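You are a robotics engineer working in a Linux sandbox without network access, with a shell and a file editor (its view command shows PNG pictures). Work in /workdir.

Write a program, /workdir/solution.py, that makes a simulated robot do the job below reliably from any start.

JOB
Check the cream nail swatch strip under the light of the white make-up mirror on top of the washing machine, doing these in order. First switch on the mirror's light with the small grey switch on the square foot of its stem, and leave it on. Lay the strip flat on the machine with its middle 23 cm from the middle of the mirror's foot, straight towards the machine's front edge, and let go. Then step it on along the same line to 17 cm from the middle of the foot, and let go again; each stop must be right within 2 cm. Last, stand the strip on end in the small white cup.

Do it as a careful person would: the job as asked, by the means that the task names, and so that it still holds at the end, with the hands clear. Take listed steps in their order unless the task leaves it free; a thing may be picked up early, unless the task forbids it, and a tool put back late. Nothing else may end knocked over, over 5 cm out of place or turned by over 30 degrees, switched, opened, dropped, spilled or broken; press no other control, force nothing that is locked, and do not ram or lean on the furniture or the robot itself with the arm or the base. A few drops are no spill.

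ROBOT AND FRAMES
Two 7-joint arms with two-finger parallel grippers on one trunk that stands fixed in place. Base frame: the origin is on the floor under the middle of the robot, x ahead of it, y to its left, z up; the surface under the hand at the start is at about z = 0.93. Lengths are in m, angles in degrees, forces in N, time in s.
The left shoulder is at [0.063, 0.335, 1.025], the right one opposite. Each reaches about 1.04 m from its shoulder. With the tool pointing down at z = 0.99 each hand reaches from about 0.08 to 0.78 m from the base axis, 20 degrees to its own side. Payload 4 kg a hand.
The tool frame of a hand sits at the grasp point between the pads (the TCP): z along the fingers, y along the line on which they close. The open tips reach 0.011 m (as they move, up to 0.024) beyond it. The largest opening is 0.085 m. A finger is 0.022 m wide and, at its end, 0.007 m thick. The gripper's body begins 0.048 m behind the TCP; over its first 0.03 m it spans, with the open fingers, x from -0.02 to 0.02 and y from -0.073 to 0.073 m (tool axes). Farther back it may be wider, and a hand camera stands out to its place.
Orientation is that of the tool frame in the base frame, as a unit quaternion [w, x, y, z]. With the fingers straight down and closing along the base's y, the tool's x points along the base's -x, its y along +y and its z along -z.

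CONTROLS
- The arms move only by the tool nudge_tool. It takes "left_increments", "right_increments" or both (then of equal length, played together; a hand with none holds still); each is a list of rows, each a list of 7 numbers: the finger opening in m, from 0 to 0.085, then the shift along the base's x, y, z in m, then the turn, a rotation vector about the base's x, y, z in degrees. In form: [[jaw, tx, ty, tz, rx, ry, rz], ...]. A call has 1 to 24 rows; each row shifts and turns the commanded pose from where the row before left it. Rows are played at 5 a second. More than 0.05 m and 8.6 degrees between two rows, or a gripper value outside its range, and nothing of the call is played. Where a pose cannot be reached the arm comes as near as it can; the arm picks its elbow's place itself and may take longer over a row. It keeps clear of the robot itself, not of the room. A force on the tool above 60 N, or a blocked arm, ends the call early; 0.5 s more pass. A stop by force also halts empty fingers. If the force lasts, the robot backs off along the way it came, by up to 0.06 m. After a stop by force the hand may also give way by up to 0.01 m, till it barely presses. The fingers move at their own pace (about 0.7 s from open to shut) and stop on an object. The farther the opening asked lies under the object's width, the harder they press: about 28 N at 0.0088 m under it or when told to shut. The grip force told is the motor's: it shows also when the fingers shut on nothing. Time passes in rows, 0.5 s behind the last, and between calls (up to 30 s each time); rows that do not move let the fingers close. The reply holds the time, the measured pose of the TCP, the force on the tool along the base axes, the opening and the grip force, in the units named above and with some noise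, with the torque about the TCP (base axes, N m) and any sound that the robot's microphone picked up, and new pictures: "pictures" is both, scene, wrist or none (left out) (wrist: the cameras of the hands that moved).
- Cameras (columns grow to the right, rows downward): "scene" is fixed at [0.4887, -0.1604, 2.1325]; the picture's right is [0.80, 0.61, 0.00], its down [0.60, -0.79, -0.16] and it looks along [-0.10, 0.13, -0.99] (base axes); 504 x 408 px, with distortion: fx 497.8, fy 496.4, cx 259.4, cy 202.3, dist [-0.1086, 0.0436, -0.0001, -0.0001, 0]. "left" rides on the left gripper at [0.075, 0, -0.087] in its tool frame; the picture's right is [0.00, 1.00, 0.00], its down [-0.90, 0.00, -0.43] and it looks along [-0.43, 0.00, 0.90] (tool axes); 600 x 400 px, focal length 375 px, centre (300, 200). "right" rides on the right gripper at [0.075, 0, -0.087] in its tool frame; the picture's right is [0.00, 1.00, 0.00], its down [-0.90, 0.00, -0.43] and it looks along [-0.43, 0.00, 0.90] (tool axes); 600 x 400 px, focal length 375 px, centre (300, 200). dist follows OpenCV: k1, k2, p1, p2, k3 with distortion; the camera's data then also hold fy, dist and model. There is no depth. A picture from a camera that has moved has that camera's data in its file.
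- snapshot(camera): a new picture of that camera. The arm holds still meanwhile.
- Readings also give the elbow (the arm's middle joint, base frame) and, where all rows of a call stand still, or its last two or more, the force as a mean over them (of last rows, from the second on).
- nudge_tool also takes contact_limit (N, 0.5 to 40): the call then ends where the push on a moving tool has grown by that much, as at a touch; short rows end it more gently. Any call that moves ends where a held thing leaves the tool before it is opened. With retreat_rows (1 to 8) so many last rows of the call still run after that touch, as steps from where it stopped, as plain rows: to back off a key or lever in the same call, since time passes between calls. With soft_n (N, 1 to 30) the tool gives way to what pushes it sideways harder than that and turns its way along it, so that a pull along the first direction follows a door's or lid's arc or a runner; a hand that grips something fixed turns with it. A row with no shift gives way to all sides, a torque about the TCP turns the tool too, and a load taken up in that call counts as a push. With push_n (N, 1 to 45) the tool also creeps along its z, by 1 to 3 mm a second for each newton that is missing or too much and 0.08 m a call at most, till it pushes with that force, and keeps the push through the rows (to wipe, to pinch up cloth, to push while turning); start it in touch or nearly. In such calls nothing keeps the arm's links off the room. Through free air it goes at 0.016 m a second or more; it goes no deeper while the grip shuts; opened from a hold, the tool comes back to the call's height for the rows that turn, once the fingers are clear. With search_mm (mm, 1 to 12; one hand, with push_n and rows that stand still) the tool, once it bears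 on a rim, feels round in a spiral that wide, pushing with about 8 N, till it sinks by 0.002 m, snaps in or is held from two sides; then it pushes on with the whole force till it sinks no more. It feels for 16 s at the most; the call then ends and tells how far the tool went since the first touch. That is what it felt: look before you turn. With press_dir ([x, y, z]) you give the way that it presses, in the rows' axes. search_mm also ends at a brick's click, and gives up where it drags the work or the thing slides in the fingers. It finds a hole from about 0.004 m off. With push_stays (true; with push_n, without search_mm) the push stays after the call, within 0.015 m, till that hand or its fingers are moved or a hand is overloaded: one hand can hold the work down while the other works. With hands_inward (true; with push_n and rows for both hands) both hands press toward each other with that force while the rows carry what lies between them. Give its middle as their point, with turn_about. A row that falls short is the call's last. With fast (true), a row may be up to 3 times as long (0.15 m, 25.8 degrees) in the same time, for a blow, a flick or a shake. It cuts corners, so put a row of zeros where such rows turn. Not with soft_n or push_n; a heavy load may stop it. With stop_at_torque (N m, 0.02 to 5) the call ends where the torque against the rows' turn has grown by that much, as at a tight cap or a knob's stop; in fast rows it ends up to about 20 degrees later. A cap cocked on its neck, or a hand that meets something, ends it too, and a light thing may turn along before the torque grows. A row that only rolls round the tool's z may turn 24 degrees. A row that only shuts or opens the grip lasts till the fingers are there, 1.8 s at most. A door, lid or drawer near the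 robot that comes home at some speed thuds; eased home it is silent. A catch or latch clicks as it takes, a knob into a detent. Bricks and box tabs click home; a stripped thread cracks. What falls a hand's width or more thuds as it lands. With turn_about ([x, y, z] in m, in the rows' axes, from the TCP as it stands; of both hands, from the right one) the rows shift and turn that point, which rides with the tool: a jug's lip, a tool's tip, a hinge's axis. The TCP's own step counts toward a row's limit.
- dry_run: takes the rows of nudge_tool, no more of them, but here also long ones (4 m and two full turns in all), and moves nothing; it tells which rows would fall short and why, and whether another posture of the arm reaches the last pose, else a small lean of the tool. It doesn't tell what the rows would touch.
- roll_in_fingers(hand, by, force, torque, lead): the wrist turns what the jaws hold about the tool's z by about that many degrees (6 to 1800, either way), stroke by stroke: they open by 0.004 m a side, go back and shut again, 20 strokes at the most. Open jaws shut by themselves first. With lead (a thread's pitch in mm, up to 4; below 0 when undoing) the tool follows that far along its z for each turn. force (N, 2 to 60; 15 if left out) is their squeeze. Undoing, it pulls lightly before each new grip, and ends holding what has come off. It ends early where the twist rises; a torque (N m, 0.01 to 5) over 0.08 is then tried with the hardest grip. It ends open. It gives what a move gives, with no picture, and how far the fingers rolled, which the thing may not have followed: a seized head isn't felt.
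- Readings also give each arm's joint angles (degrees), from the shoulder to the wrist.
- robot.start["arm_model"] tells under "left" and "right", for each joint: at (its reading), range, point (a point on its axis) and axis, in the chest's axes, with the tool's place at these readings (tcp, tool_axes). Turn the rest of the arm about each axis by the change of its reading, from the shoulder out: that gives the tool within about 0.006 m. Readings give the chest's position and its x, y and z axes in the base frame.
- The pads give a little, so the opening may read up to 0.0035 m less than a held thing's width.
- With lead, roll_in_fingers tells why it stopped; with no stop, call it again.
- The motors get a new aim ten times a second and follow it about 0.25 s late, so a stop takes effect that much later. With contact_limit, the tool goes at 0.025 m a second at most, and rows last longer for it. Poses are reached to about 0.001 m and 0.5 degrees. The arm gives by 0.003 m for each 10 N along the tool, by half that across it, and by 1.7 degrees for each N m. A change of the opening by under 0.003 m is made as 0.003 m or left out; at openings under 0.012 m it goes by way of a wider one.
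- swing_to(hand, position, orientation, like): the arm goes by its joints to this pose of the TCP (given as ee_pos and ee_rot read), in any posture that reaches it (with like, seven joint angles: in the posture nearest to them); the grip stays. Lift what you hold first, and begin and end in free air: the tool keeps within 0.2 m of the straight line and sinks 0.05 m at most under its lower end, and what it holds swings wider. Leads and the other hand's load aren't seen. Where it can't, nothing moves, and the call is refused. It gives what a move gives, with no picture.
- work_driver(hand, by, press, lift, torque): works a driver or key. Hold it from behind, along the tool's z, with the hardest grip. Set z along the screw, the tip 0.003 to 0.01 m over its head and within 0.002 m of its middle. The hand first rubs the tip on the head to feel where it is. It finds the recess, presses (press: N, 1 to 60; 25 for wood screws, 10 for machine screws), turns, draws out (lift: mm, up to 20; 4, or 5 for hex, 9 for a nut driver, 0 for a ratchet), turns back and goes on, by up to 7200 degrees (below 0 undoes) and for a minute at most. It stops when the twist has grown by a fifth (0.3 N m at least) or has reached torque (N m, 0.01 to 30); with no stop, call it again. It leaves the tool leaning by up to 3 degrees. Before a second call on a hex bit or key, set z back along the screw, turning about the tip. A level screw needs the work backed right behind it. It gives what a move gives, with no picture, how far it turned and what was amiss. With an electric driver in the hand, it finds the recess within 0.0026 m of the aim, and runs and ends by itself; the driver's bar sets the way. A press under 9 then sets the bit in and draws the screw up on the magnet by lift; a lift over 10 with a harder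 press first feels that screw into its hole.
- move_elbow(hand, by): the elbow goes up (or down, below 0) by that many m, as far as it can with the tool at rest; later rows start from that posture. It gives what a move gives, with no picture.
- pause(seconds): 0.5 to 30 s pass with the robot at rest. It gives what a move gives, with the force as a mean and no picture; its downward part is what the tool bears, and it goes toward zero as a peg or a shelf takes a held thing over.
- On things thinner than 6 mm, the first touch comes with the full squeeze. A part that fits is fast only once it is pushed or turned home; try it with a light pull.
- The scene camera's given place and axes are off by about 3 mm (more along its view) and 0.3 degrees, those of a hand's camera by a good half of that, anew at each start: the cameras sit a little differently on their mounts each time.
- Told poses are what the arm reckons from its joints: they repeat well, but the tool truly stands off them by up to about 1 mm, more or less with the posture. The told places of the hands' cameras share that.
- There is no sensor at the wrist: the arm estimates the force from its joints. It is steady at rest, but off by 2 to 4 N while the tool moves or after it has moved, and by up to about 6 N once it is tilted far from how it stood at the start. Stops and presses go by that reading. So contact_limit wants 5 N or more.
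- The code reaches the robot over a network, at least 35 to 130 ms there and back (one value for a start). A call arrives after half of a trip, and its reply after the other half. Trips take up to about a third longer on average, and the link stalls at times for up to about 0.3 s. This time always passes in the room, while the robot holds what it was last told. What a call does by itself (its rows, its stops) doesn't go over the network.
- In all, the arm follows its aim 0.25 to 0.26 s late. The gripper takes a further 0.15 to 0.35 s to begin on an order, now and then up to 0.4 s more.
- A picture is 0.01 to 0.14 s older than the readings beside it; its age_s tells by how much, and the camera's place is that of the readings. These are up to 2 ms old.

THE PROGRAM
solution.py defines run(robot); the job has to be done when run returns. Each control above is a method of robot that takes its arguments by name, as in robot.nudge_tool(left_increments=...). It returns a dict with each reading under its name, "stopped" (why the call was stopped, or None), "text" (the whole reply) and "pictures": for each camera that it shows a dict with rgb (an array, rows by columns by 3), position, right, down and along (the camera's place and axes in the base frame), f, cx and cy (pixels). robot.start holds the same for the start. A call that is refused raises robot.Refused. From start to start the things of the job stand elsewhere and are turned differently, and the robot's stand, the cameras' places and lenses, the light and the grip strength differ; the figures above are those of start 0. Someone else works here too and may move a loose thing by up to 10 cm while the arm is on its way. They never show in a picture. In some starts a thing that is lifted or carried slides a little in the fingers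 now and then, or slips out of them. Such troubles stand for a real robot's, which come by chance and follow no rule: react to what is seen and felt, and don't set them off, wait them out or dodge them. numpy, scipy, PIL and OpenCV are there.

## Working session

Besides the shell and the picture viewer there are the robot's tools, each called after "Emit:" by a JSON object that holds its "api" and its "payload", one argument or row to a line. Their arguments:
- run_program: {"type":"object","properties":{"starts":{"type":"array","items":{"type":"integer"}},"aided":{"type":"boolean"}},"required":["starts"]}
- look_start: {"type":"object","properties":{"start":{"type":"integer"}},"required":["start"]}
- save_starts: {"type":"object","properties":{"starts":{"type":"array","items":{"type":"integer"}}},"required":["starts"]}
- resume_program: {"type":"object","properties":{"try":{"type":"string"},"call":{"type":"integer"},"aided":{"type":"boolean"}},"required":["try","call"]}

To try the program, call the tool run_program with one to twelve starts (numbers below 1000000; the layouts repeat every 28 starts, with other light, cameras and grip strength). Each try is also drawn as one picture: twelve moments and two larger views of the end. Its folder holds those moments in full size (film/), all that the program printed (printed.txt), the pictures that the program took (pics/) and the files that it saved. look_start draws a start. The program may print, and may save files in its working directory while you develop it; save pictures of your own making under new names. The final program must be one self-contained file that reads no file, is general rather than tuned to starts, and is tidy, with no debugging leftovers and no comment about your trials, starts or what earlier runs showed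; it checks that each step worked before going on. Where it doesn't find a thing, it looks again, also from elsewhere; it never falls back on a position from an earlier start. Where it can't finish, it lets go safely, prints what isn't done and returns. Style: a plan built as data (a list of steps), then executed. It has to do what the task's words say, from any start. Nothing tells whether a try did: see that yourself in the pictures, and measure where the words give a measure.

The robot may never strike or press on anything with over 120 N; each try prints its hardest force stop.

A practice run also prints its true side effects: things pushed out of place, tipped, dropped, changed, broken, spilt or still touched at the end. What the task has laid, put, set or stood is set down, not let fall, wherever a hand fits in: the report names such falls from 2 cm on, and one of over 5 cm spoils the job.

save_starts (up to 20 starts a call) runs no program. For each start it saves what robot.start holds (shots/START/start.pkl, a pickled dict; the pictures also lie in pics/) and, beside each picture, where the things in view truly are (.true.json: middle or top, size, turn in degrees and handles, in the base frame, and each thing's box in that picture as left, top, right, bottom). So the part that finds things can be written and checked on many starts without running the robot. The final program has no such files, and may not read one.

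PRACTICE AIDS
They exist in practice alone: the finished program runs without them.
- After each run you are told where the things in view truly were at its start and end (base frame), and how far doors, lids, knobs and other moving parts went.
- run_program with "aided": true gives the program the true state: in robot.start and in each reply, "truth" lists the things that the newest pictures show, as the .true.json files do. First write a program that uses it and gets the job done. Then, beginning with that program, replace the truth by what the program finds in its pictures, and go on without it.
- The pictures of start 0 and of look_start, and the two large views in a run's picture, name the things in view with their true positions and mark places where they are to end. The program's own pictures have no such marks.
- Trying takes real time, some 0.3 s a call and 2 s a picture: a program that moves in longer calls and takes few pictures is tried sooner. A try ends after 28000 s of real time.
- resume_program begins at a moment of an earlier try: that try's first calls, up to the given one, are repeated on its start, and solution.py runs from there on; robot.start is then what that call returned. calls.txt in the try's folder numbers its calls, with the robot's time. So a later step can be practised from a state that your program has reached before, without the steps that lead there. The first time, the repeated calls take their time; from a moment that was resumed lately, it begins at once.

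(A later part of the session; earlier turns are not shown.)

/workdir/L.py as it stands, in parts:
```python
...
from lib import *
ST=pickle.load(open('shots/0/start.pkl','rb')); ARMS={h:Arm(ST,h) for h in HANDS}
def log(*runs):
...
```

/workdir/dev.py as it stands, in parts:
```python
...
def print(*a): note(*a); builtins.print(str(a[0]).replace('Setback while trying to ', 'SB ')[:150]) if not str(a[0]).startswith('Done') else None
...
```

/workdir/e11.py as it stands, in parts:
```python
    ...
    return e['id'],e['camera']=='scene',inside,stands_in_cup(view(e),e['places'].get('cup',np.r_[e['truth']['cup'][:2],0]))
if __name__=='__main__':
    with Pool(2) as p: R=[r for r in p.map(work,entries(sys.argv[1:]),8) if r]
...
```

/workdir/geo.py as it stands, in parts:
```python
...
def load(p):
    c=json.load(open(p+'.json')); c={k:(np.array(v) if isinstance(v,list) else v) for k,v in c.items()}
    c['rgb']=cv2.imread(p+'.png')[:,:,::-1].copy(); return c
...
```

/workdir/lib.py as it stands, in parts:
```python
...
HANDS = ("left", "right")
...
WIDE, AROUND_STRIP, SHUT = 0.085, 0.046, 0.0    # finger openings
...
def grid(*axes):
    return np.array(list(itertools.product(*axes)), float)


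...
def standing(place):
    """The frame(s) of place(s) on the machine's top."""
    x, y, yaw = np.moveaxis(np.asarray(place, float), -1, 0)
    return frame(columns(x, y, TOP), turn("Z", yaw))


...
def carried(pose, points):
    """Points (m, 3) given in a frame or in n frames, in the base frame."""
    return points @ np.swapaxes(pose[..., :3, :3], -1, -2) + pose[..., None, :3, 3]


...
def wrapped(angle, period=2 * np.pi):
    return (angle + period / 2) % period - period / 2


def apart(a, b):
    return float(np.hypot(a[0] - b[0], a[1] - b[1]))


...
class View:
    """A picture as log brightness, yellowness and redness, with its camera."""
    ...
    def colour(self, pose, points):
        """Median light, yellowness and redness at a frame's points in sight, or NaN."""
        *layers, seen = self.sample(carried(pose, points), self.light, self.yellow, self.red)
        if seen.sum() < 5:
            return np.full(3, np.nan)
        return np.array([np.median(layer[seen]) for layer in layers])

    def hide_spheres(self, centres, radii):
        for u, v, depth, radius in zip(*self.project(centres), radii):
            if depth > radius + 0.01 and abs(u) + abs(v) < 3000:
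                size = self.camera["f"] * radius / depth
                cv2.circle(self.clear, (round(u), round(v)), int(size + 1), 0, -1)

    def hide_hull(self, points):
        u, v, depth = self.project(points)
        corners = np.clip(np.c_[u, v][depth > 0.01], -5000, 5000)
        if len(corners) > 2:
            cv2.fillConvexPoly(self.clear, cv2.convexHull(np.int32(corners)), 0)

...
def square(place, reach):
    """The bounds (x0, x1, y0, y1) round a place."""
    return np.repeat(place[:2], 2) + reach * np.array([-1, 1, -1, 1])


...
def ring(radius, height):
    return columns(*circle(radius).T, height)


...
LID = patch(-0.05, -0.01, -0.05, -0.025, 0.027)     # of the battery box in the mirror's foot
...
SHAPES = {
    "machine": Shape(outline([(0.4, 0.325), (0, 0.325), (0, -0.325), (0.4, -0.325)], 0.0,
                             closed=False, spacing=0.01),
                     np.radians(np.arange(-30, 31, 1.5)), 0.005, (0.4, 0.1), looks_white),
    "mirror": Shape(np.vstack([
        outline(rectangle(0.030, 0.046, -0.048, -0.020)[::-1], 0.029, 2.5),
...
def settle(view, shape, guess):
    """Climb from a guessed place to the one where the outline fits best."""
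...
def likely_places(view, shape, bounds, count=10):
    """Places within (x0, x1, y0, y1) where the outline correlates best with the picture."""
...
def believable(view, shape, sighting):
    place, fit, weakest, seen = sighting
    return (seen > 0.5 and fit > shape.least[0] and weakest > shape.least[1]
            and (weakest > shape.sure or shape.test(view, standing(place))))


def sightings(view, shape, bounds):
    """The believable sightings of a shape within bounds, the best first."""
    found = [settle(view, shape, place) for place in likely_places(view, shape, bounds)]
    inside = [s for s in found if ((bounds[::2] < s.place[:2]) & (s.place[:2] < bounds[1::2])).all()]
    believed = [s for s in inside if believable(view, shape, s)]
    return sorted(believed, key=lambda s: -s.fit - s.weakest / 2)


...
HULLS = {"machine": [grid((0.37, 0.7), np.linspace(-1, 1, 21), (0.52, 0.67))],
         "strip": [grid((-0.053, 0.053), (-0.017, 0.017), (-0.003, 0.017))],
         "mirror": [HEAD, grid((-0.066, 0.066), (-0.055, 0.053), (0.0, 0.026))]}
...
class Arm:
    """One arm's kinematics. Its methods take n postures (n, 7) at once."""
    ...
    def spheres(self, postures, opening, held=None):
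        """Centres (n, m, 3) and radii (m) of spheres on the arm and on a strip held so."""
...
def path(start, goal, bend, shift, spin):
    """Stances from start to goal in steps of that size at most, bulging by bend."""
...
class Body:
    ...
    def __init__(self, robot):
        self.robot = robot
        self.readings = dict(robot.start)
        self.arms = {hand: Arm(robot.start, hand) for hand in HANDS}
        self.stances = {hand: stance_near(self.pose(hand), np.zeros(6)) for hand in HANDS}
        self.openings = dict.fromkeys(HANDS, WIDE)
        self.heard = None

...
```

```bash
cd /workdir; cat > stops.py <<'E'
"""stops.py RUN start:x:y ...  (x, y: true switch middle at the end) -> where the strip lay in the program's hand pictures"""
import sys, glob, json, os, numpy as np, cv2
from lib import *
run = sys.argv[1]
for arg in sys.argv[2:]:
    s, x, y = arg.split(':'); sw = np.array([float(x), float(y)])
    goals = {d: sw + [-0.037 - d / 100, 0.028] for d in (23, 17)}
    d = f'runs/{int(run):03d}_start{s}'; out = []
    files = sorted(glob.glob(d + '/pics/*.png'))
    for k, f in enumerate(files):
        # the look after letting go is the hand picture that comes right before a scene picture
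        if 'scene' in f or k < 3 or k + 1 >= len(files) or 'scene' not in files[k + 1]: continue
        p = json.load(open(f[:-3] + 'json')); p['rgb'] = cv2.imread(f)[..., ::-1]
        v = View(p); g = (goals[23] + goals[17]) / 2
        if v.eye[2] > 1.25: continue
        ss = sightings(v, SHAPES['strip'], square(g, 0.06))
        if ss:
            pl = ss[0].place; dd = min(goals, key=lambda d: apart(goals[d], pl))
            out.append(f"{os.path.basename(f)[:5]} {dd}cm off {1000 * apart(goals[dd], pl):.0f}mm")
    print(s, ' | '.join(out))
E
export OMP_NUM_THREADS=1; python3 stops.py 13 137:0.89:-0.071 138:0.872:0.006 114:0.716:0.012 133:0.695:0.082 125:0.684:-0.094 118:0.682:-0.105 119:0.909:0.004 120:0.919:-0.044 121:0.777:-0.157 122:0.891:-0.111 123:0.773:0.007 124:0.711:-0.002
```

```text
137 040_r 23cm off 4mm | 065_l 17cm off 4mm | 073_l 17cm off 4mm
138 040_r 23cm off 2mm | 064_l 17cm off 2mm | 072_l 17cm off 2mm
114 040_r 23cm off 6mm | 068_l 17cm off 4mm | 080_r 17cm off 8mm
133 043_l 23cm off 3mm | 069_r 17cm off 3mm | 103_r 17cm off 7mm
125 040_r 23cm off 3mm | 064_l 17cm off 2mm | 072_l 17cm off 2mm
118 053_r 23cm off 2mm | 074_r 17cm off 1mm | 082_r 17cm off 1mm
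119 060_r 23cm off 2mm | 084_l 17cm off 1mm | 092_l 17cm off 1mm
120 057_r 23cm off 5mm | 088_l 17cm off 51mm | 111_l 23cm off 4mm | 130_l 17cm off 4mm | 140_r 17cm off 8mm | 183_r 23cm off 53mm
121 039_r 23cm off 1mm | 063_l 17cm off 3mm | 071_l 17cm off 3mm
122 045_l 23cm off 3mm | 066_l 17cm off 4mm | 075_l 17cm off 4mm
123 038_r 23cm off 6mm | 059_r 17cm off 4mm | 071_l 17cm off 6mm
124 041_l 23cm off 5mm | 062_l 17cm off 6mm | 070_l 17cm off 5mm
```

```bash
cd /workdir; export OMP_NUM_THREADS=1; cat > m.py <<'E'
import sys, cv2, numpy as np
d=sys.argv[1]; ims=[]
import glob
for n in sys.argv[2:]:
    f=glob.glob(f'{d}/pics/{int(n):03d}_*.png')[0]; im=cv2.imread(f); c=np.zeros((408,600,3),np.uint8); c[:im.shape[0],:im.shape[1]]=im
    cv2.putText(c,f.split('/')[-1][:-4],(5,20),0,0.7,(0,255,255),2); ims.append(c)
while len(ims)%3: ims.append(ims[0]*0)
cv2.imwrite('m2.png',np.vstack([np.hstack(ims[i:i+3]) for i in range(0,len(ims),3)]))
E
python3 m.py runs/013_start120 5 7 10 12 28 30 58 64 69
```

```text
(no output)
```

View /workdir/m2.png

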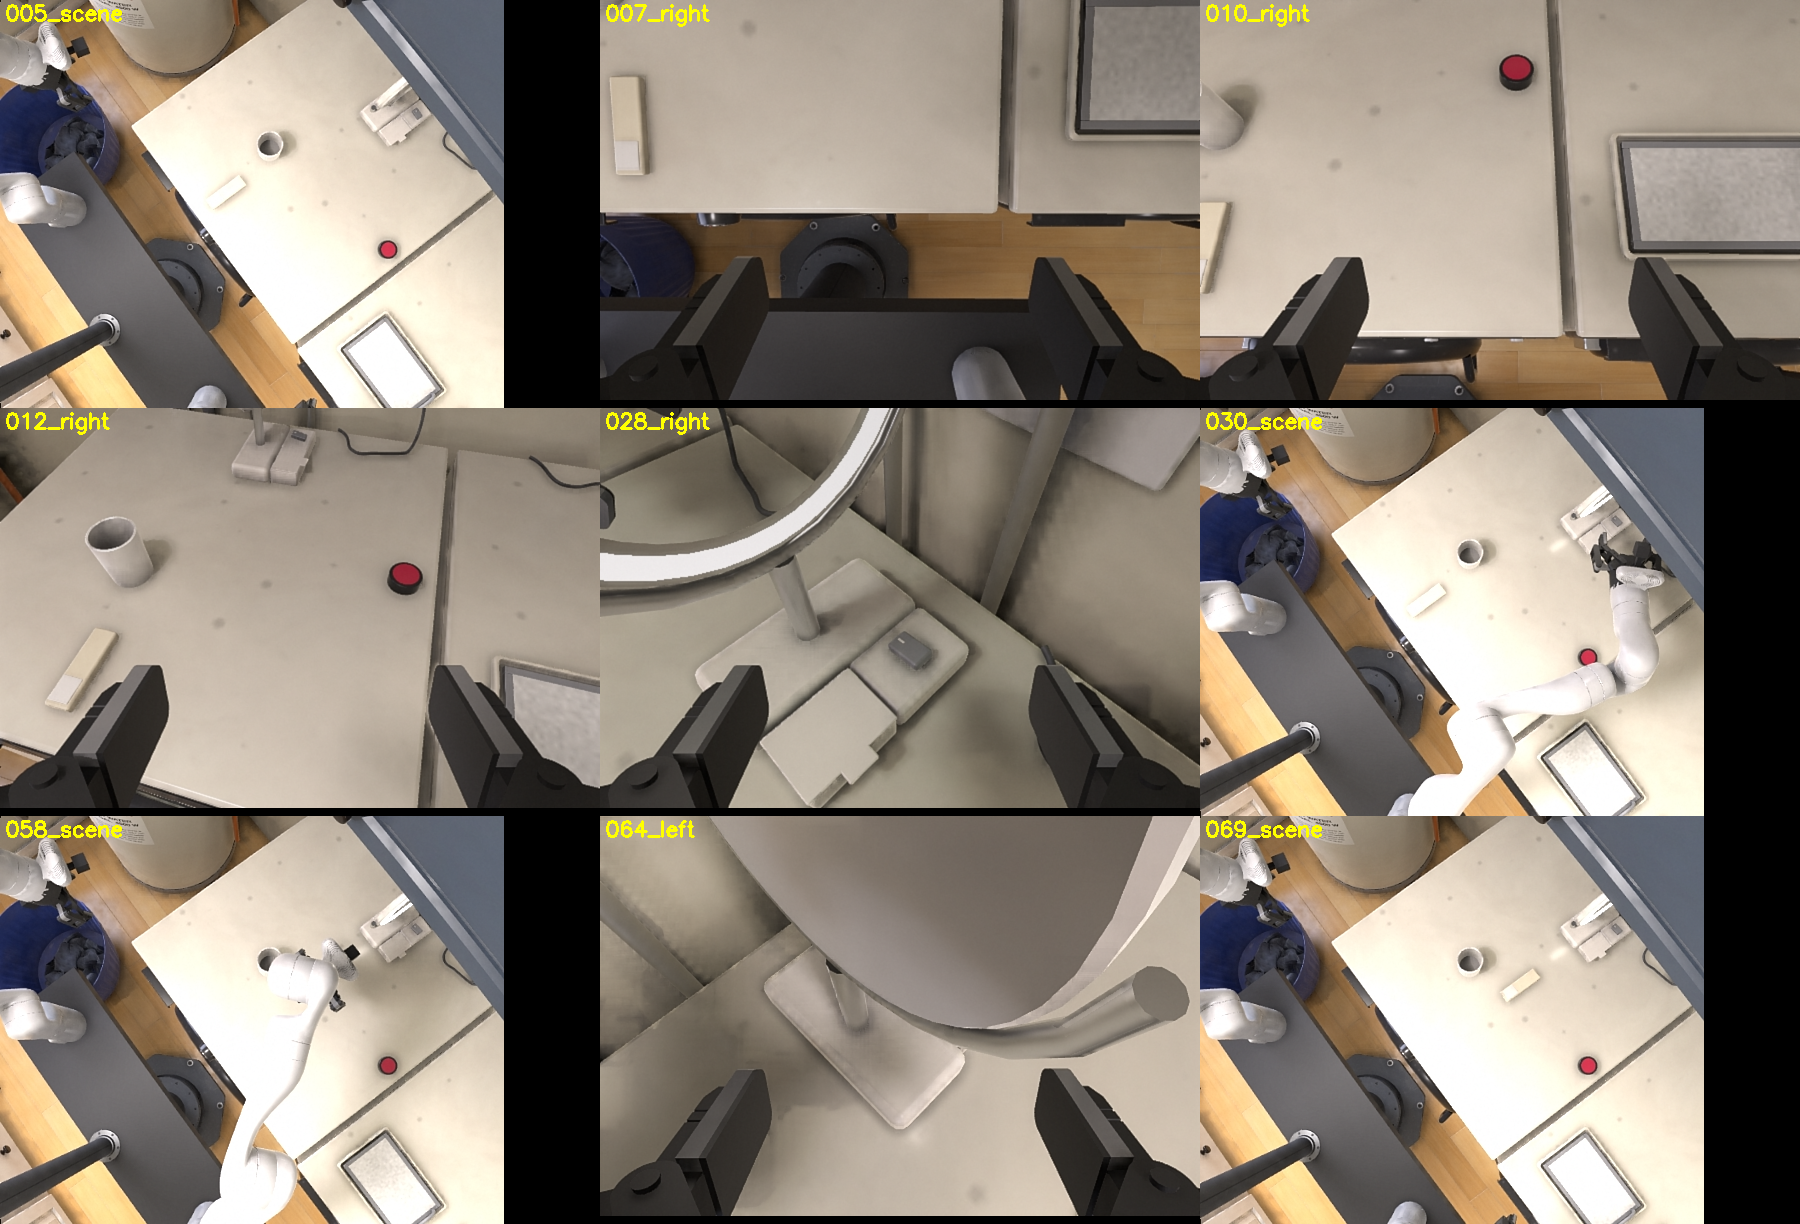

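```bash
cd /workdir; export OMP_NUM_THREADS=1; cat > e12.py <<'E'
import sys, glob, json, numpy as np, cv2
from lib import *
np.set_printoptions(precision=3, suppress=True)
d, name, x, y, yaw = sys.argv[1:6]; true = np.array([float(x), float(y), np.radians(float(yaw))])
for n in sys.argv[6:]:
    f = glob.glob(f'{d}/pics/{int(n):03d}_*.png')[0]
    p = json.load(open(f[:-3] + 'json')); p['rgb'] = cv2.imread(f)[..., ::-1]; v = View(p)
    sh = SHAPES[name]
    m = sightings(v, SHAPES['machine'], np.array([0.15, 0.6, -0.28, 0.28]))
    if m and 'scene' in f: v.hide_hull(carried(standing(m[0].place), HULLS['machine'][0]))
    print(f[-13:], 'machine', m and m[0].place)
    t = settle(v, sh, true); print('  true', t.place, f'{t.fit:.2f} {t.weakest:.2f} {t.seen:.2f}', sh.test(v, standing(t.place)))
    if name == 'mirror':
        pose = standing(t.place)
        print('  rocker', v.colour(pose, ring(0.004, 0.029) + (0.037, -0.034, 0)), 'around', v.colour(pose, ring(0.021, 0.022) + (0.037, -0.034, 0)), 'lid', v.colour(pose, LID))
    for pl in likely_places(v, sh, square(true, 0.13))[:6]:
        s = settle(v, sh, pl); print('   ', s.place, f'{s.fit:.2f} {s.weakest:.2f} {s.seen:.2f}', sh.test(v, standing(s.place)), believable(v, sh, s))
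E
python3 e12.py runs/013_start120 mirror 0.882 -0.012 0 5 29 35 58 69 112
```

```text
005_scene.png machine [ 0.355  0.018 -0.006]
  true [ 0.887 -0.02   0.003] 0.57 0.68 0.46 False
  rocker [nan nan nan] around [5.307 0.083 0.061] lid [5.429 0.088 0.064]
    [ 0.887 -0.019  0.006] 0.58 0.68 0.47 False False
    [ 0.892 -0.019 -3.112] 0.41 0.36 0.70 True False
    [ 0.844 -0.038 -3.14 ] 0.28 0.11 0.95 False False
    [ 0.822 -0.008  1.712] 0.02 0.00 0.16 False False
    [ 0.824 -0.024  1.71 ] 0.01 0.00 0.18 True False
    [ 0.892 -0.039 -1.26 ] 0.26 0.06 0.85 True False
029_scene.png machine [ 0.354  0.019 -0.005]
  true [ 0.884 -0.021 -0.047] 0.43 0.63 0.47 False
  rocker [nan nan nan] around [5.274 0.081 0.063] lid [5.419 0.086 0.062]
    [ 0.844 -0.038 -3.159] 0.33 0.27 0.95 False False
    [ 0.884 -0.02  -0.044] 0.43 0.62 0.47 False False
    [ 0.89  -0.025 -3.199] 0.46 0.43 0.63 True True
    [ 0.838 -0.02   0.   ] 0.30 0.11 0.88 False False
    [ 0.903 -0.022 -1.476] 0.34 0.03 0.83 True False
    [ 0.8   -0.096  0.574] 0.31 0.12 0.55 False False
035_scene.png machine [ 0.355  0.018 -0.006]
  true [ 0.887 -0.02   0.   ] 0.57 0.68 0.46 False
  rocker [nan nan nan] around [5.313 0.084 0.063] lid [5.44  0.089 0.063]
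    [ 0.887 -0.02  -0.001] 0.58 0.69 0.47 False False
    [ 0.892 -0.018 -3.093] 0.46 0.31 0.71 True True
    [ 0.844 -0.038 -3.146] 0.30 0.18 0.95 False False
    [ 0.816 -0.007  1.548] 0.03 0.00 0.17 False False
    [ 0.874 -0.05  -1.634] 0.25 0.11 0.87 True False
    [ 0.849 -0.091 -3.147] 0.28 0.23 0.81 False False
058_scene.png machine [ 0.355  0.018 -0.006]
  true [ 0.886 -0.02   0.003] 0.51 0.67 0.46 False
  rocker [nan nan nan] around [5.118 0.097 0.067] lid [5.133 0.113 0.066]
    [ 0.886 -0.02   0.   ] 0.52 0.67 0.47 False False
    [ 0.892 -0.019 -3.099] 0.48 0.31 0.67 True True
    [ 0.758  0.051 -0.787] 0.34 0.22 0.89 False False
    [ 0.844 -0.038 -3.153] 0.32 0.21 0.95 False False
    [ 0.846 -0.023 -3.167] 0.28 0.19 0.87 False False
    [ 0.854 -0.021  0.014] 0.29 0.20 0.82 False False
069_scene.png machine [ 0.355  0.018 -0.006]
  true [ 0.887 -0.02   0.   ] 0.57 0.68 0.46 False
  rocker [nan nan nan] around [5.315 0.083 0.063] lid [5.438 0.089 0.064]
    [ 0.888 -0.02  -0.004] 0.58 0.68 0.47 False False
    [ 0.893 -0.018 -3.079] 0.46 0.32 0.69 True True
    [ 0.844 -0.038 -3.146] 0.30 0.17 0.95 False False
    [ 0.814 -0.012  1.504] 0.03 0.00 0.18 True False
    [ 0.849 -0.091 -3.147] 0.28 0.23 0.81 False False
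    [ 0.854 -0.02   0.02 ] 0.25 -0.01 0.82 False False
112_scene.png machine [ 0.355  0.018 -0.006]
  true [ 0.887 -0.02   0.   ] 0.58 0.71 0.46 False
  rocker [nan nan nan] around [5.314 0.084 0.063] lid [5.416 0.088 0.063]
    [ 0.888 -0.02  -0.004] 0.58 0.72 0.47 False False
    [ 0.893 -0.018 -3.092] 0.47 0.32 0.69 True True
    [ 0.845 -0.039 -3.146] 0.30 0.19 0.95 False False
    [ 0.77   0.033 -0.044] 0.28 0.07 0.88 False False
    [ 0.815 -0.002  1.415] 0.05 0.00 0.18 False False
    [ 0.847 -0.091 -3.16 ] 0.31 0.18 0.87 False False
```

```bash
cd /workdir; export OMP_NUM_THREADS=1; cat > e13.py <<'E'
import sys, glob, json, numpy as np, cv2
from lib import *
ims=[]
for d in sys.argv[1:]:
    f = sorted(glob.glob(f'runs/*_start{d}/pics/005_scene.png'))[-1]
    p = json.load(open(f[:-3] + 'json')); im = cv2.imread(f); p['rgb'] = im[..., ::-1]; v = View(p)
    m = sightings(v, SHAPES['machine'], np.array([0.15, 0.6, -0.28, 0.28]))
    v.hide_hull(carried(standing(m[0].place), HULLS['machine'][0]))
    c,_ = cv2.findContours(np.uint8(v.clear==0), cv2.RETR_LIST, cv2.CHAIN_APPROX_NONE); im=im.copy(); cv2.drawContours(im,c,-1,(0,0,255),1)
    cv2.putText(im,f"{d} {np.round(p['position'],2)}",(5,20),0,0.5,(0,255,255),2); ims.append(im)
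cv2.imwrite('m2.png',np.vstack([np.hstack(ims[i:i+4]) for i in range(0,len(ims),4)]))
E
python3 e13.py 137 138 114 133 125 118 119 120 121 122 123 124
```

```text
(no output)
```

View /workdir/m2.png

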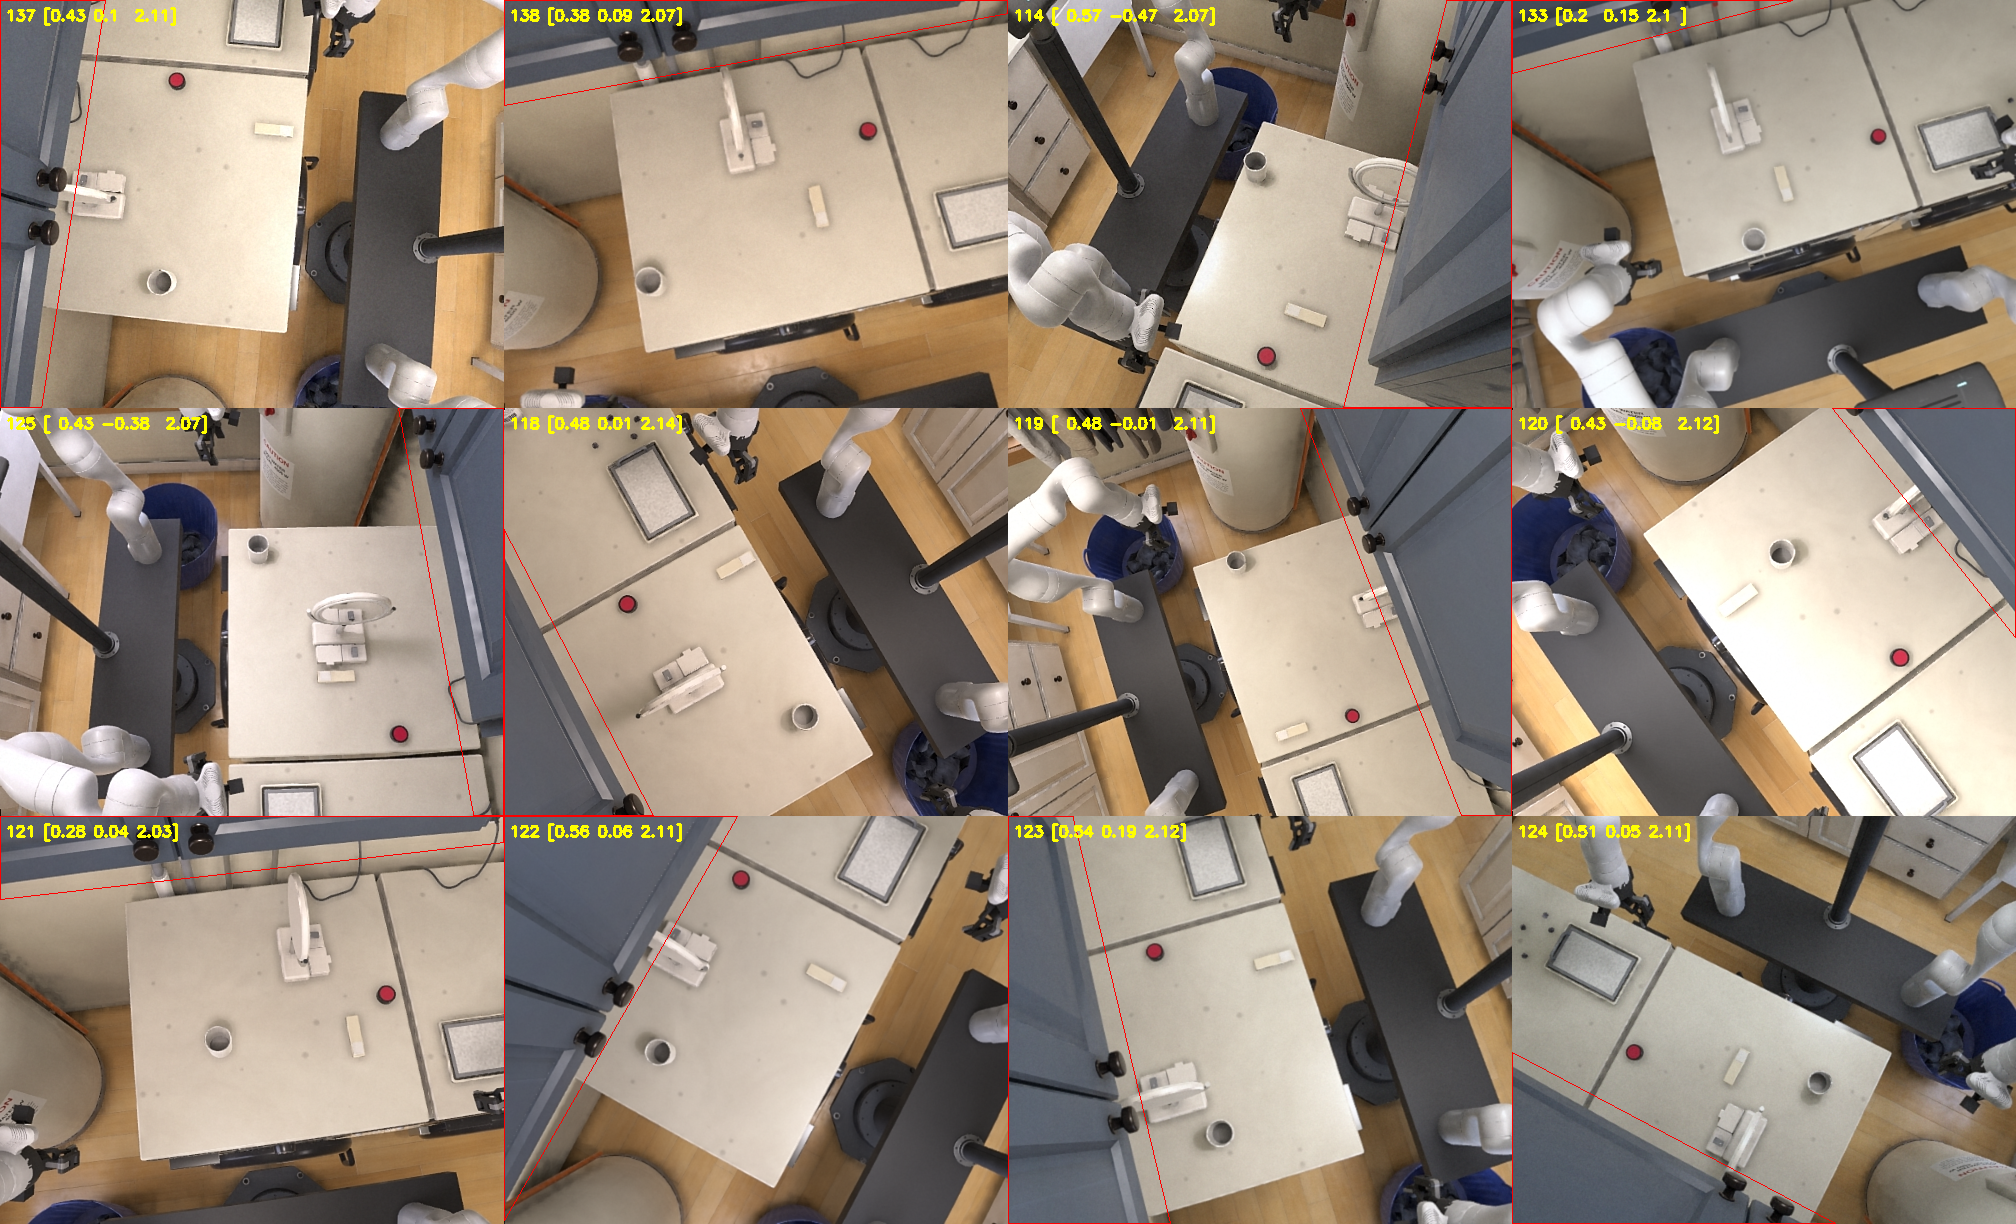

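```bash
cd /workdir; export OMP_NUM_THREADS=1; cat > e14.py <<'E'
"""collect candidates in scene pictures with known truth (logged runs + final runs) for the mirror, strip, cup"""
import sys, glob, json, pickle, numpy as np, cv2
from multiprocessing import Pool
import lib
from lib import *
st = pickle.load(open('shots/0/start.pkl', 'rb'))
ARMS = {h: Arm(st, h) for h in HANDS}
def items():
    for f in sorted(glob.glob('runs/*/log.pkl')):
        L = pickle.load(open(f, 'rb'))
        L = [e for e in L if e['camera'] == 'scene' and 'readings' in e]
        mt = [e['truth']['mirror'] for e in pickle.load(open(f, 'rb')) if 'mirror' in e['truth']]
        for e in L[:4] + L[-1:]:
            if mt: yield f, e, mt[0]
def work(a):
    f, e, mt = a
    p = dict(e['picture']); p['rgb'] = cv2.imdecode(p['rgb'], 1); out = []
    for x0 in (0.37, 0.39):
        v = View(p)
        for h in HANDS:
            c, r = ARMS[h].spheres(np.radians(e['readings'][f'{h}_joint angles'])[None], min(e['readings'][f'{h}_gripper_width'], WIDE)); v.hide_spheres(c[0], r + 0.002)
        m = e['places'].get('machine')
        if m is None:
            m = sightings(v, SHAPES['machine'], np.array([0.15, 0.6, -0.28, 0.28]))
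            if not m: continue
            m = m[0].place
        v.hide_hull(carried(standing(m), grid((x0, 0.7), np.linspace(-1, 1, 21), (0.52, 0.67))))
        b = np.repeat(m[:2], 2) + (0.0, 0.63, -0.38, 0.315); sh = SHAPES['mirror']
        for pl in likely_places(v, sh, b):
            s = settle(v, sh, pl)
            if s.fit > 0.3: out.append((f, e['n'], x0, s.place, s.fit, s.weakest, s.seen, bool(sh.test(v, standing(s.place))), apart(s.place, mt) < 0.025 and abs(wrapped(s.place[2])) < 0.3))
        out.append((f, e['n'], x0, np.zeros(3), 0, 0, 0, False, False))
    return out
if __name__ == '__main__':
    I = list(items()); print(len(I))
    with Pool(2) as P: R = sum(P.map(work, I, 4), [])
    pickle.dump(R, open('e14.pkl', 'wb'))
E
time python3 e14.py; cat > e15.py <<'E'
import pickle, numpy as np, collections
from lib import apart
R = pickle.load(open('e14.pkl', 'rb'))
G = collections.defaultdict(list)
for r in R: G[r[:3]].append(r[3:])
for x0 in (0.37, 0.39):
  for sup in (0, 1):
    for lf in (0.45, 0.48, 0.5, 0.52):
      for ls in (0.5, 0.4):
        n = collections.Counter()
        for k, c in G.items():
            if k[2] != x0: continue
            c = sorted(c, key=lambda s: -s[1] - s[2] / 2)
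            ok = [s for i, s in enumerate(c) if s[3] > ls and s[1] > lf and s[2] > 0 and (s[2] > 0.58 or s[4]) and not (sup and any(apart(t[0], s[0]) < 0.03 and abs(t[0][2]-s[0][2])>0.3 for t in c[:i]))]
            n['none' if not ok else 'true' if ok[0][5] else 'FALSE'] += 1
            n['anyfalse'] += any(not s[5] for s in ok)
        print(x0, sup, lf, ls, dict(n))
for x0 in (0.37, 0.39):
    T = np.array([r[4:7] for r in R if r[2] == x0 and r[8]]); F = np.array([r[4:7] for r in R if r[2] == x0 and not r[8] and r[7] and r[6] > 0.5])
    print(x0, 'true fit/weak/seen pct', np.percentile(T, [0, 2, 5, 10, 50], axis=0).round(2).tolist(), '\n  false', np.percentile(F, [50, 90, 98, 100], axis=0).round(2).tolist())
E
python3 e15.py
```

```text
Traceback (most recent call last):
  File "/workdir/e14.py", line 35, in <module>
    I = list(items()); print(len(I))
  File "/workdir/e14.py", line 11, in items
    L = [e for e in L if e['camera'] == 'scene' and 'readings' in e]
                         ~^^^^^^^^^^
KeyError: 'camera'

real	0m0.459s
user	0m0.411s
sys	0m0.043s
Traceback (most recent call last):
  File "/workdir/e15.py", line 3, in <module>
    R = pickle.load(open('e14.pkl', 'rb'))
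                    ~~~~^^^^^^^^^^^^^^^^^
FileNotFoundError: [Errno 2] No such file or directory: 'e14.pkl'
```

```bash
cd /workdir; export OMP_NUM_THREADS=1; sed -i "s/L = \[e for e in L if e\['camera'\] == 'scene' and 'readings' in e\]/L = [e for e in L if e.get('camera') == 'scene' and 'readings' in e]/; s/if 'mirror' in e\['truth'\]\]/if 'camera' in e and 'mirror' in e['truth']]/" e14.py; time python3 e14.py;  python3 e15.py
```

```text
Traceback (most recent call last):
  File "/workdir/e14.py", line 35, in <module>
    I = list(items()); print(len(I))
  File "/workdir/e14.py", line 11, in items
    L = [e for e in L if e.get('camera') == 'scene' and 'readings' in e]
                         ^^^^^
AttributeError: 'tuple' object has no attribute 'get'

real	0m0.487s
user	0m0.430s
sys	0m0.048s
Traceback (most recent call last):
  File "/workdir/e15.py", line 3, in <module>
    R = pickle.load(open('e14.pkl', 'rb'))
                    ~~~~^^^^^^^^^^^^^^^^^
FileNotFoundError: [Errno 2] No such file or directory: 'e14.pkl'
```

```bash
cd /workdir; export OMP_NUM_THREADS=1; sed -i "s#glob.glob('runs/\*/log.pkl')#glob.glob('runs/00[6-9]*/log.pkl') + glob.glob('runs/01*/log.pkl')#" e14.py; time python3 e14.py;  python3 e15.py
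```

```text
192
0.37 0 0.45 0.5 {'true': 168, 'anyfalse': 17, 'none': 19, 'FALSE': 1}
0.37 0 0.45 0.4 {'true': 180, 'anyfalse': 17, 'none': 8}
0.37 0 0.48 0.5 {'true': 168, 'anyfalse': 10, 'none': 19, 'FALSE': 1}
0.37 0 0.48 0.4 {'true': 180, 'anyfalse': 10, 'none': 8}
0.37 0 0.5 0.5 {'true': 168, 'anyfalse': 7, 'none': 20}
0.37 0 0.5 0.4 {'true': 178, 'anyfalse': 7, 'none': 10}
0.37 0 0.52 0.5 {'true': 168, 'anyfalse': 4, 'none': 20}
0.37 0 0.52 0.4 {'true': 178, 'anyfalse': 4, 'none': 10}
0.37 1 0.45 0.5 {'true': 168, 'anyfalse': 17, 'none': 19, 'FALSE': 1}
0.37 1 0.45 0.4 {'true': 180, 'anyfalse': 17, 'none': 8}
0.37 1 0.48 0.5 {'true': 168, 'anyfalse': 10, 'none': 19, 'FALSE': 1}
0.37 1 0.48 0.4 {'true': 180, 'anyfalse': 10, 'none': 8}
0.37 1 0.5 0.5 {'true': 168, 'anyfalse': 7, 'none': 20}
0.37 1 0.5 0.4 {'true': 178, 'anyfalse': 7, 'none': 10}
0.37 1 0.52 0.5 {'true': 168, 'anyfalse': 4, 'none': 20}
0.37 1 0.52 0.4 {'true': 178, 'anyfalse': 4, 'none': 10}
0.39 0 0.45 0.5 {'true': 178, 'anyfalse': 12, 'none': 8, 'FALSE': 2}
0.39 0 0.45 0.4 {'true': 183, 'anyfalse': 14, 'none': 4, 'FALSE': 1}
0.39 0 0.48 0.5 {'true': 178, 'anyfalse': 8, 'none': 9, 'FALSE': 1}
0.39 0 0.48 0.4 {'true': 183, 'anyfalse': 10, 'none': 5}
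0.39 0 0.5 0.5 {'true': 178, 'anyfalse': 4, 'none': 10}
0.39 0 0.5 0.4 {'true': 181, 'anyfalse': 6, 'none': 7}
0.39 0 0.52 0.5 {'true': 178, 'anyfalse': 1, 'none': 10}
0.39 0 0.52 0.4 {'true': 181, 'anyfalse': 1, 'none': 7}
0.39 1 0.45 0.5 {'true': 178, 'anyfalse': 12, 'none': 8, 'FALSE': 2}
0.39 1 0.45 0.4 {'true': 183, 'anyfalse': 14, 'none': 4, 'FALSE': 1}
0.39 1 0.48 0.5 {'true': 178, 'anyfalse': 8, 'none': 9, 'FALSE': 1}
0.39 1 0.48 0.4 {'true': 183, 'anyfalse': 10, 'none': 5}
0.39 1 0.5 0.5 {'true': 178, 'anyfalse': 4, 'none': 10}
0.39 1 0.5 0.4 {'true': 181, 'anyfalse': 6, 'none': 7}
0.39 1 0.52 0.5 {'true': 178, 'anyfalse': 1, 'none': 10}
0.39 1 0.52 0.4 {'true': 181, 'anyfalse': 1, 'none': 7}
0.37 true fit/weak/seen pct [[0.35, 0.2, 0.39], [0.36, 0.22, 0.42], [0.53, 0.52, 0.47], [0.56, 0.57, 0.57], [0.73, 0.69, 0.84]] 
  false [[0.36, 0.2, 0.86], [0.42, 0.29, 0.94], [0.46, 0.32, 1.0], [0.54, 0.48, 1.0]]
0.39 true fit/weak/seen pct [[0.35, 0.2, 0.42], [0.36, 0.22, 0.48], [0.55, 0.52, 0.55], [0.66, 0.57, 0.6], [0.73, 0.69, 0.87]] 
  false [[0.37, 0.21, 0.86], [0.42, 0.3, 0.94], [0.45, 0.34, 1.0], [0.54, 0.43, 1.0]]
real	2m27.237s
user	4m37.479s
sys	0m10.119s
```

```bash
cd /workdir; export OMP_NUM_THREADS=1; cat > e16.py <<'E'
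import pickle, numpy as np
np.set_printoptions(precision=3, suppress=True)
R = pickle.load(open('e14.pkl', 'rb'))
print('false'); 
for r in R:
    if r[2] == 0.39 and not r[8] and r[4] > 0.45 and r[6] > 0.4 and (r[7] or r[5] > 0.58): print(' ', r[0][5:-8], r[1], r[3], np.array(r[4:7]))
print('weak true')
for r in R:
    if r[2] == 0.39 and r[8] and (r[4] < 0.58 or r[5] < 0.5 or r[6] < 0.5): print(' ', r[0][5:-8], r[1], r[3], np.array(r[4:7]), r[7])
E
python3 e16.py; cat e3.py; cat e10.py
```

```text
false
  006_start1 3 [0.749 0.084 0.   ] [0.487 0.255 0.799]
  006_start1 31 [ 0.748  0.015 -0.026] [0.456 0.28  0.891]
  007_start16 3 [ 0.809  0.013 -3.134] [0.481 0.328 0.665]
  007_start16 13 [ 0.765  0.082 -0.029] [0.451 0.351 0.792]
  007_start16 13 [0.804 0.008 3.01 ] [0.477 0.298 0.674]
  008_start21 14 [ 0.735  0.035 -3.227] [0.506 0.38  0.644]
  008_start21 23 [ 0.3   -0.098 -1.416] [0.484 0.294 0.848]
  008_start5 14 [0.677 0.262 1.642] [0.479 0.246 0.642]
  009_start30 45 [ 0.361  0.126 -1.607] [0.536 0.364 0.649]
  009_start36 32 [0.343 0.066 3.147] [0.487 0.131 0.642]
  010_start32 18 [ 0.938 -0.114 -3.137] [0.507 0.418 0.658]
  010_start32 18 [ 0.938 -0.114 -3.137] [0.507 0.418 0.658]
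  011_start70 14 [ 0.742 -0.024  3.069] [0.513 0.429 0.565]
  011_start73 27 [ 0.773 -0.041 -3.104] [0.504 0.782 0.401]
  011_start73 28 [ 0.773 -0.041 -3.099] [0.504 0.779 0.401]
  012_start76 32 [ 0.346 -0.396  1.704] [0.45  0.196 0.623]
weak true
  006_start3 13 [ 0.907 -0.059 -0.011] [0.539 0.633 0.481] False
  008_start13 31 [ 0.643 -0.064  0.047] [0.561 0.706 0.452] False
  008_start13 32 [ 0.643 -0.063  0.031] [0.558 0.725 0.449] False
  009_start35 40 [ 0.864  0.044 -0.001] [0.543 0.48  0.57 ] False
  009_start36 32 [ 0.879 -0.011 -0.069] [0.49  0.675 0.425] False
  009_start36 33 [ 0.879 -0.011 -0.086] [0.49  0.674 0.422] False
  009_start38 3 [ 0.876 -0.075  0.02 ] [0.353 0.224 0.905] True
  009_start38 14 [ 0.876 -0.075  0.023] [0.361 0.207 0.829] False
  009_start38 32 [ 0.877 -0.075  0.014] [0.349 0.204 0.902] False
  009_start38 33 [ 0.877 -0.075  0.014] [0.351 0.223 0.905] False
  009_start38 73 [ 0.877 -0.075  0.014] [0.346 0.22  0.905] False
  009_start39 50 [0.736 0.046 0.   ] [0.681 0.496 0.848] True
  010_start27 3 [ 0.888 -0.016  0.031] [0.388 0.318 0.917] True
from L import *
import sys
np.set_printoptions(precision=2,suppress=True,linewidth=220)
tiles=[]; st={}
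def target(e):
    if e['camera']=='scene' or 'inspect' not in e['stack']: return None
    if e['held'] is not None: return 'cup'
    return 'mirror' if ('switch_on' in e['stack'] or 'stop' in e['stack']) else 'strip'
if __name__=='__main__':
  only=sys.argv[1]
  for e in log(*sys.argv[2:]):
    name=target(e)
    if name is None or only not in (name,'all') or name not in e['truth']: continue
    v=view(e); t=e['truth'][name]; sh=SHAPES[name]
    if name!='mirror' and 'mirror' in e['places']:
        for pts in HULLS['mirror']: v.hide_hull(carried(standing(e['places']['mirror']),pts))
    S=[settle(v,sh,p) for p in likely_places(v,sh,square(e['places'][name],.13))]
    good=[s for s in S if apart(s.place,t)<.006]; bad=[s for s in S if apart(s.place,t)>=.006 and believable(v,sh,s)]
    g=max(good,key=lambda s:s.fit,default=None); b=max(bad,key=lambda s:s.fit+s.weakest/2,default=None)
    f=lambda s:'-' if s is None else f"{((s.place[:2]-t[:2])*1000).round(1)} {np.degrees(s.place[2]):.1f} fit {s.fit:.2f} w {s.weakest:.2f} seen {s.seen:.2f} {believable(v,sh,s)}"
    ok=g is not None and believable(v,sh,g) and (b is None or b.fit+b.weakest/2<g.fit+g.weakest/2-.1)
    if g: st.setdefault(name,[]).append([g.fit,g.weakest,g.seen,apart(g.place,t)*1000,b.fit if b else 0])
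    if not ok:
        print(e['id'],name,f(g),'|',f(b)); im=bgr(v,True)
        for s,c in((g,(0,255,0)),(b,(0,0,255))):
            if s: draw(v,carried(standing(s.place),sh.edges[:,:3]),im,c)
        tiles.append(label(im,e['id']))
  for k,a in st.items(): print(k,len(a),'fit, weakest, seen, err, false\n',np.percentile(a,[0,5,50,95,100],axis=0))
  if tiles: sheet(tiles[:12],3)
from L import *
import sys
# what the lookouts find when everything but the machine is lost
class R: start=ST
tiles=[]; good={}
for e in log(*sys.argv[1:]):
    if e['camera']=='scene' or '_run' not in e['stack'][-3:]: continue
    w=Worker(R); w.places={'machine':e['places']['machine']}; w.lost=set(SHAPES)-{'machine'}
    w.view=lambda c: view(e); w.look(e['camera']); v=view(e)
    for n in ('mirror','pot','cup','strip'):
        if n not in w.places: continue
        s=settle(v,SHAPES[n],w.places[n]); ref=e['truth'].get(n,e['places'].get(n))
        if ref is not None and apart(s.place,ref)<.025: good.setdefault(n,[]).append(round(float(s.fit),2)); continue
        im=bgr(v,True); draw(v,carried(standing(s.place),SHAPES[n].edges[:,:3]),im); tiles.append(label(im,f"{e['id']} {n} {s.fit:.2f} {s.weakest:.2f} {s.seen:.2f}"))
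        print(e['id'],n,s.place.round(3),'%.2f %.2f %.2f'%s[1:])
print({k:sorted(v) for k,v in good.items()})
if tiles: sheet(tiles,3,'m2.png')
```

```bash
cd /workdir; export OMP_NUM_THREADS=1; python3 e3.py mirror 8 9 10 11 12 2>&1 | tail -12; python3 e10.py 10 2>&1 | tail; cat L.py | head -40
```

```text
mirror 81 fit, weakest, seen, err, false
 [[0.51 0.18 0.88 0.44 0.  ]
 [0.54 0.3  0.89 0.63 0.  ]
 [0.67 0.55 0.92 1.81 0.  ]
 [0.74 0.7  0.95 4.03 0.  ]
 [0.75 0.73 0.96 4.41 0.  ]]
{'strip': [0.49, 0.53, 0.55, 0.6, 0.65, 0.73, 0.73, 0.73, 0.74, 0.75, 0.78, 0.79, 0.79, 0.81], 'pot': [0.47, 0.58, 0.68, 0.72, 0.79, 0.82, 0.88, 0.9], 'mirror': [0.46, 0.49, 0.51, 0.56, 0.59], 'cup': [0.74, 0.79, 0.85, 0.85, 0.87, 0.87, 0.87, 0.87, 0.88, 0.89, 0.89]}
import pickle,sys,glob,cv2,numpy as np
from lib import *
ST=pickle.load(open('shots/0/start.pkl','rb')); ARMS={h:Arm(ST,h) for h in HANDS}
def log(*runs):
    out=[]
    for run in runs:
        for d in sorted(glob.glob(f'runs/{int(run):03d}_*/log.pkl')):
            L=pickle.load(open(d,'rb')); s=d.split('start')[1].split('/')[0]
            for e in L:
                if 'mirror light switch' in e['T']: e['truth']['mirror']=np.array(e['T']['mirror light switch']['pivot'][:2])-[.037,-.033]
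            for e in L: e['run']=int(run); e['start']=s; e['id']=f"{run}/{s}:{e['n']}"
            out+=L
    return out
def pic(e):
    p=dict(e['picture']); p['rgb']=cv2.imdecode(p['rgb'],1); return p
def view(e):
    v=View(pic(e)); r=e['readings']
    for h,a in ARMS.items():
        c,rad=a.spheres(np.radians([r[h+'_joint angles']]),min(r[h+'_gripper_width'],WIDE)); v.hide_spheres(c[0],rad+.002)
    return v
def draw(v,pts,im,col=(0,255,0),k=1):
    u,w,d=v.project(pts)
    for a,b in zip(u,w):
        if abs(a)<5000 and abs(b)<5000: cv2.circle(im,(int(round((a+.5)*k-.5)),int(round((b+.5)*k-.5))),0 if k==1 else 1,col,-1)
def bgr(v,mask=False):
    im=np.ascontiguousarray(v.camera['rgb'][:,:,::-1])
    if mask: im[(v.clear>0)!=(cv2.erode(v.clear,None)>0)]=(255,0,255)
    return im
def sheet(tiles,cols,out='m1.png'):
    h=max(t.shape[0] for t in tiles); w=max(t.shape[1] for t in tiles)
    tiles=[np.pad(t,((0,h-t.shape[0]),(0,w-t.shape[1]),(0,0))) for t in tiles]; tiles+=[tiles[0]*0]*(-len(tiles)%cols)
    cv2.imwrite(out,np.vstack([np.hstack(tiles[i:i+cols]) for i in range(0,len(tiles),cols)]))
def label(im,t): cv2.putText(im,str(t),(3,14),0,.45,(0,0,255)); return im

def ortho(v,place,z,xr,yr,res=0.0002):
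    xs=np.arange(*xr,res); ys=np.arange(*yr,res)[::-1]
    P=columns(xs[None,:],ys[:,None],z)
    return v.sample(P@standing(place)[:3,:3].T+standing(place)[:3,3],v.light,v.yellow)
def show(a,xr,yr,res=0.0002,pc=(1,99)):
    lo,hi=np.percentile(a,pc); im=cv2.cvtColor(np.uint8(np.clip((a-lo)/(hi-lo),0,1)*255),cv2.COLOR_GRAY2BGR)
```

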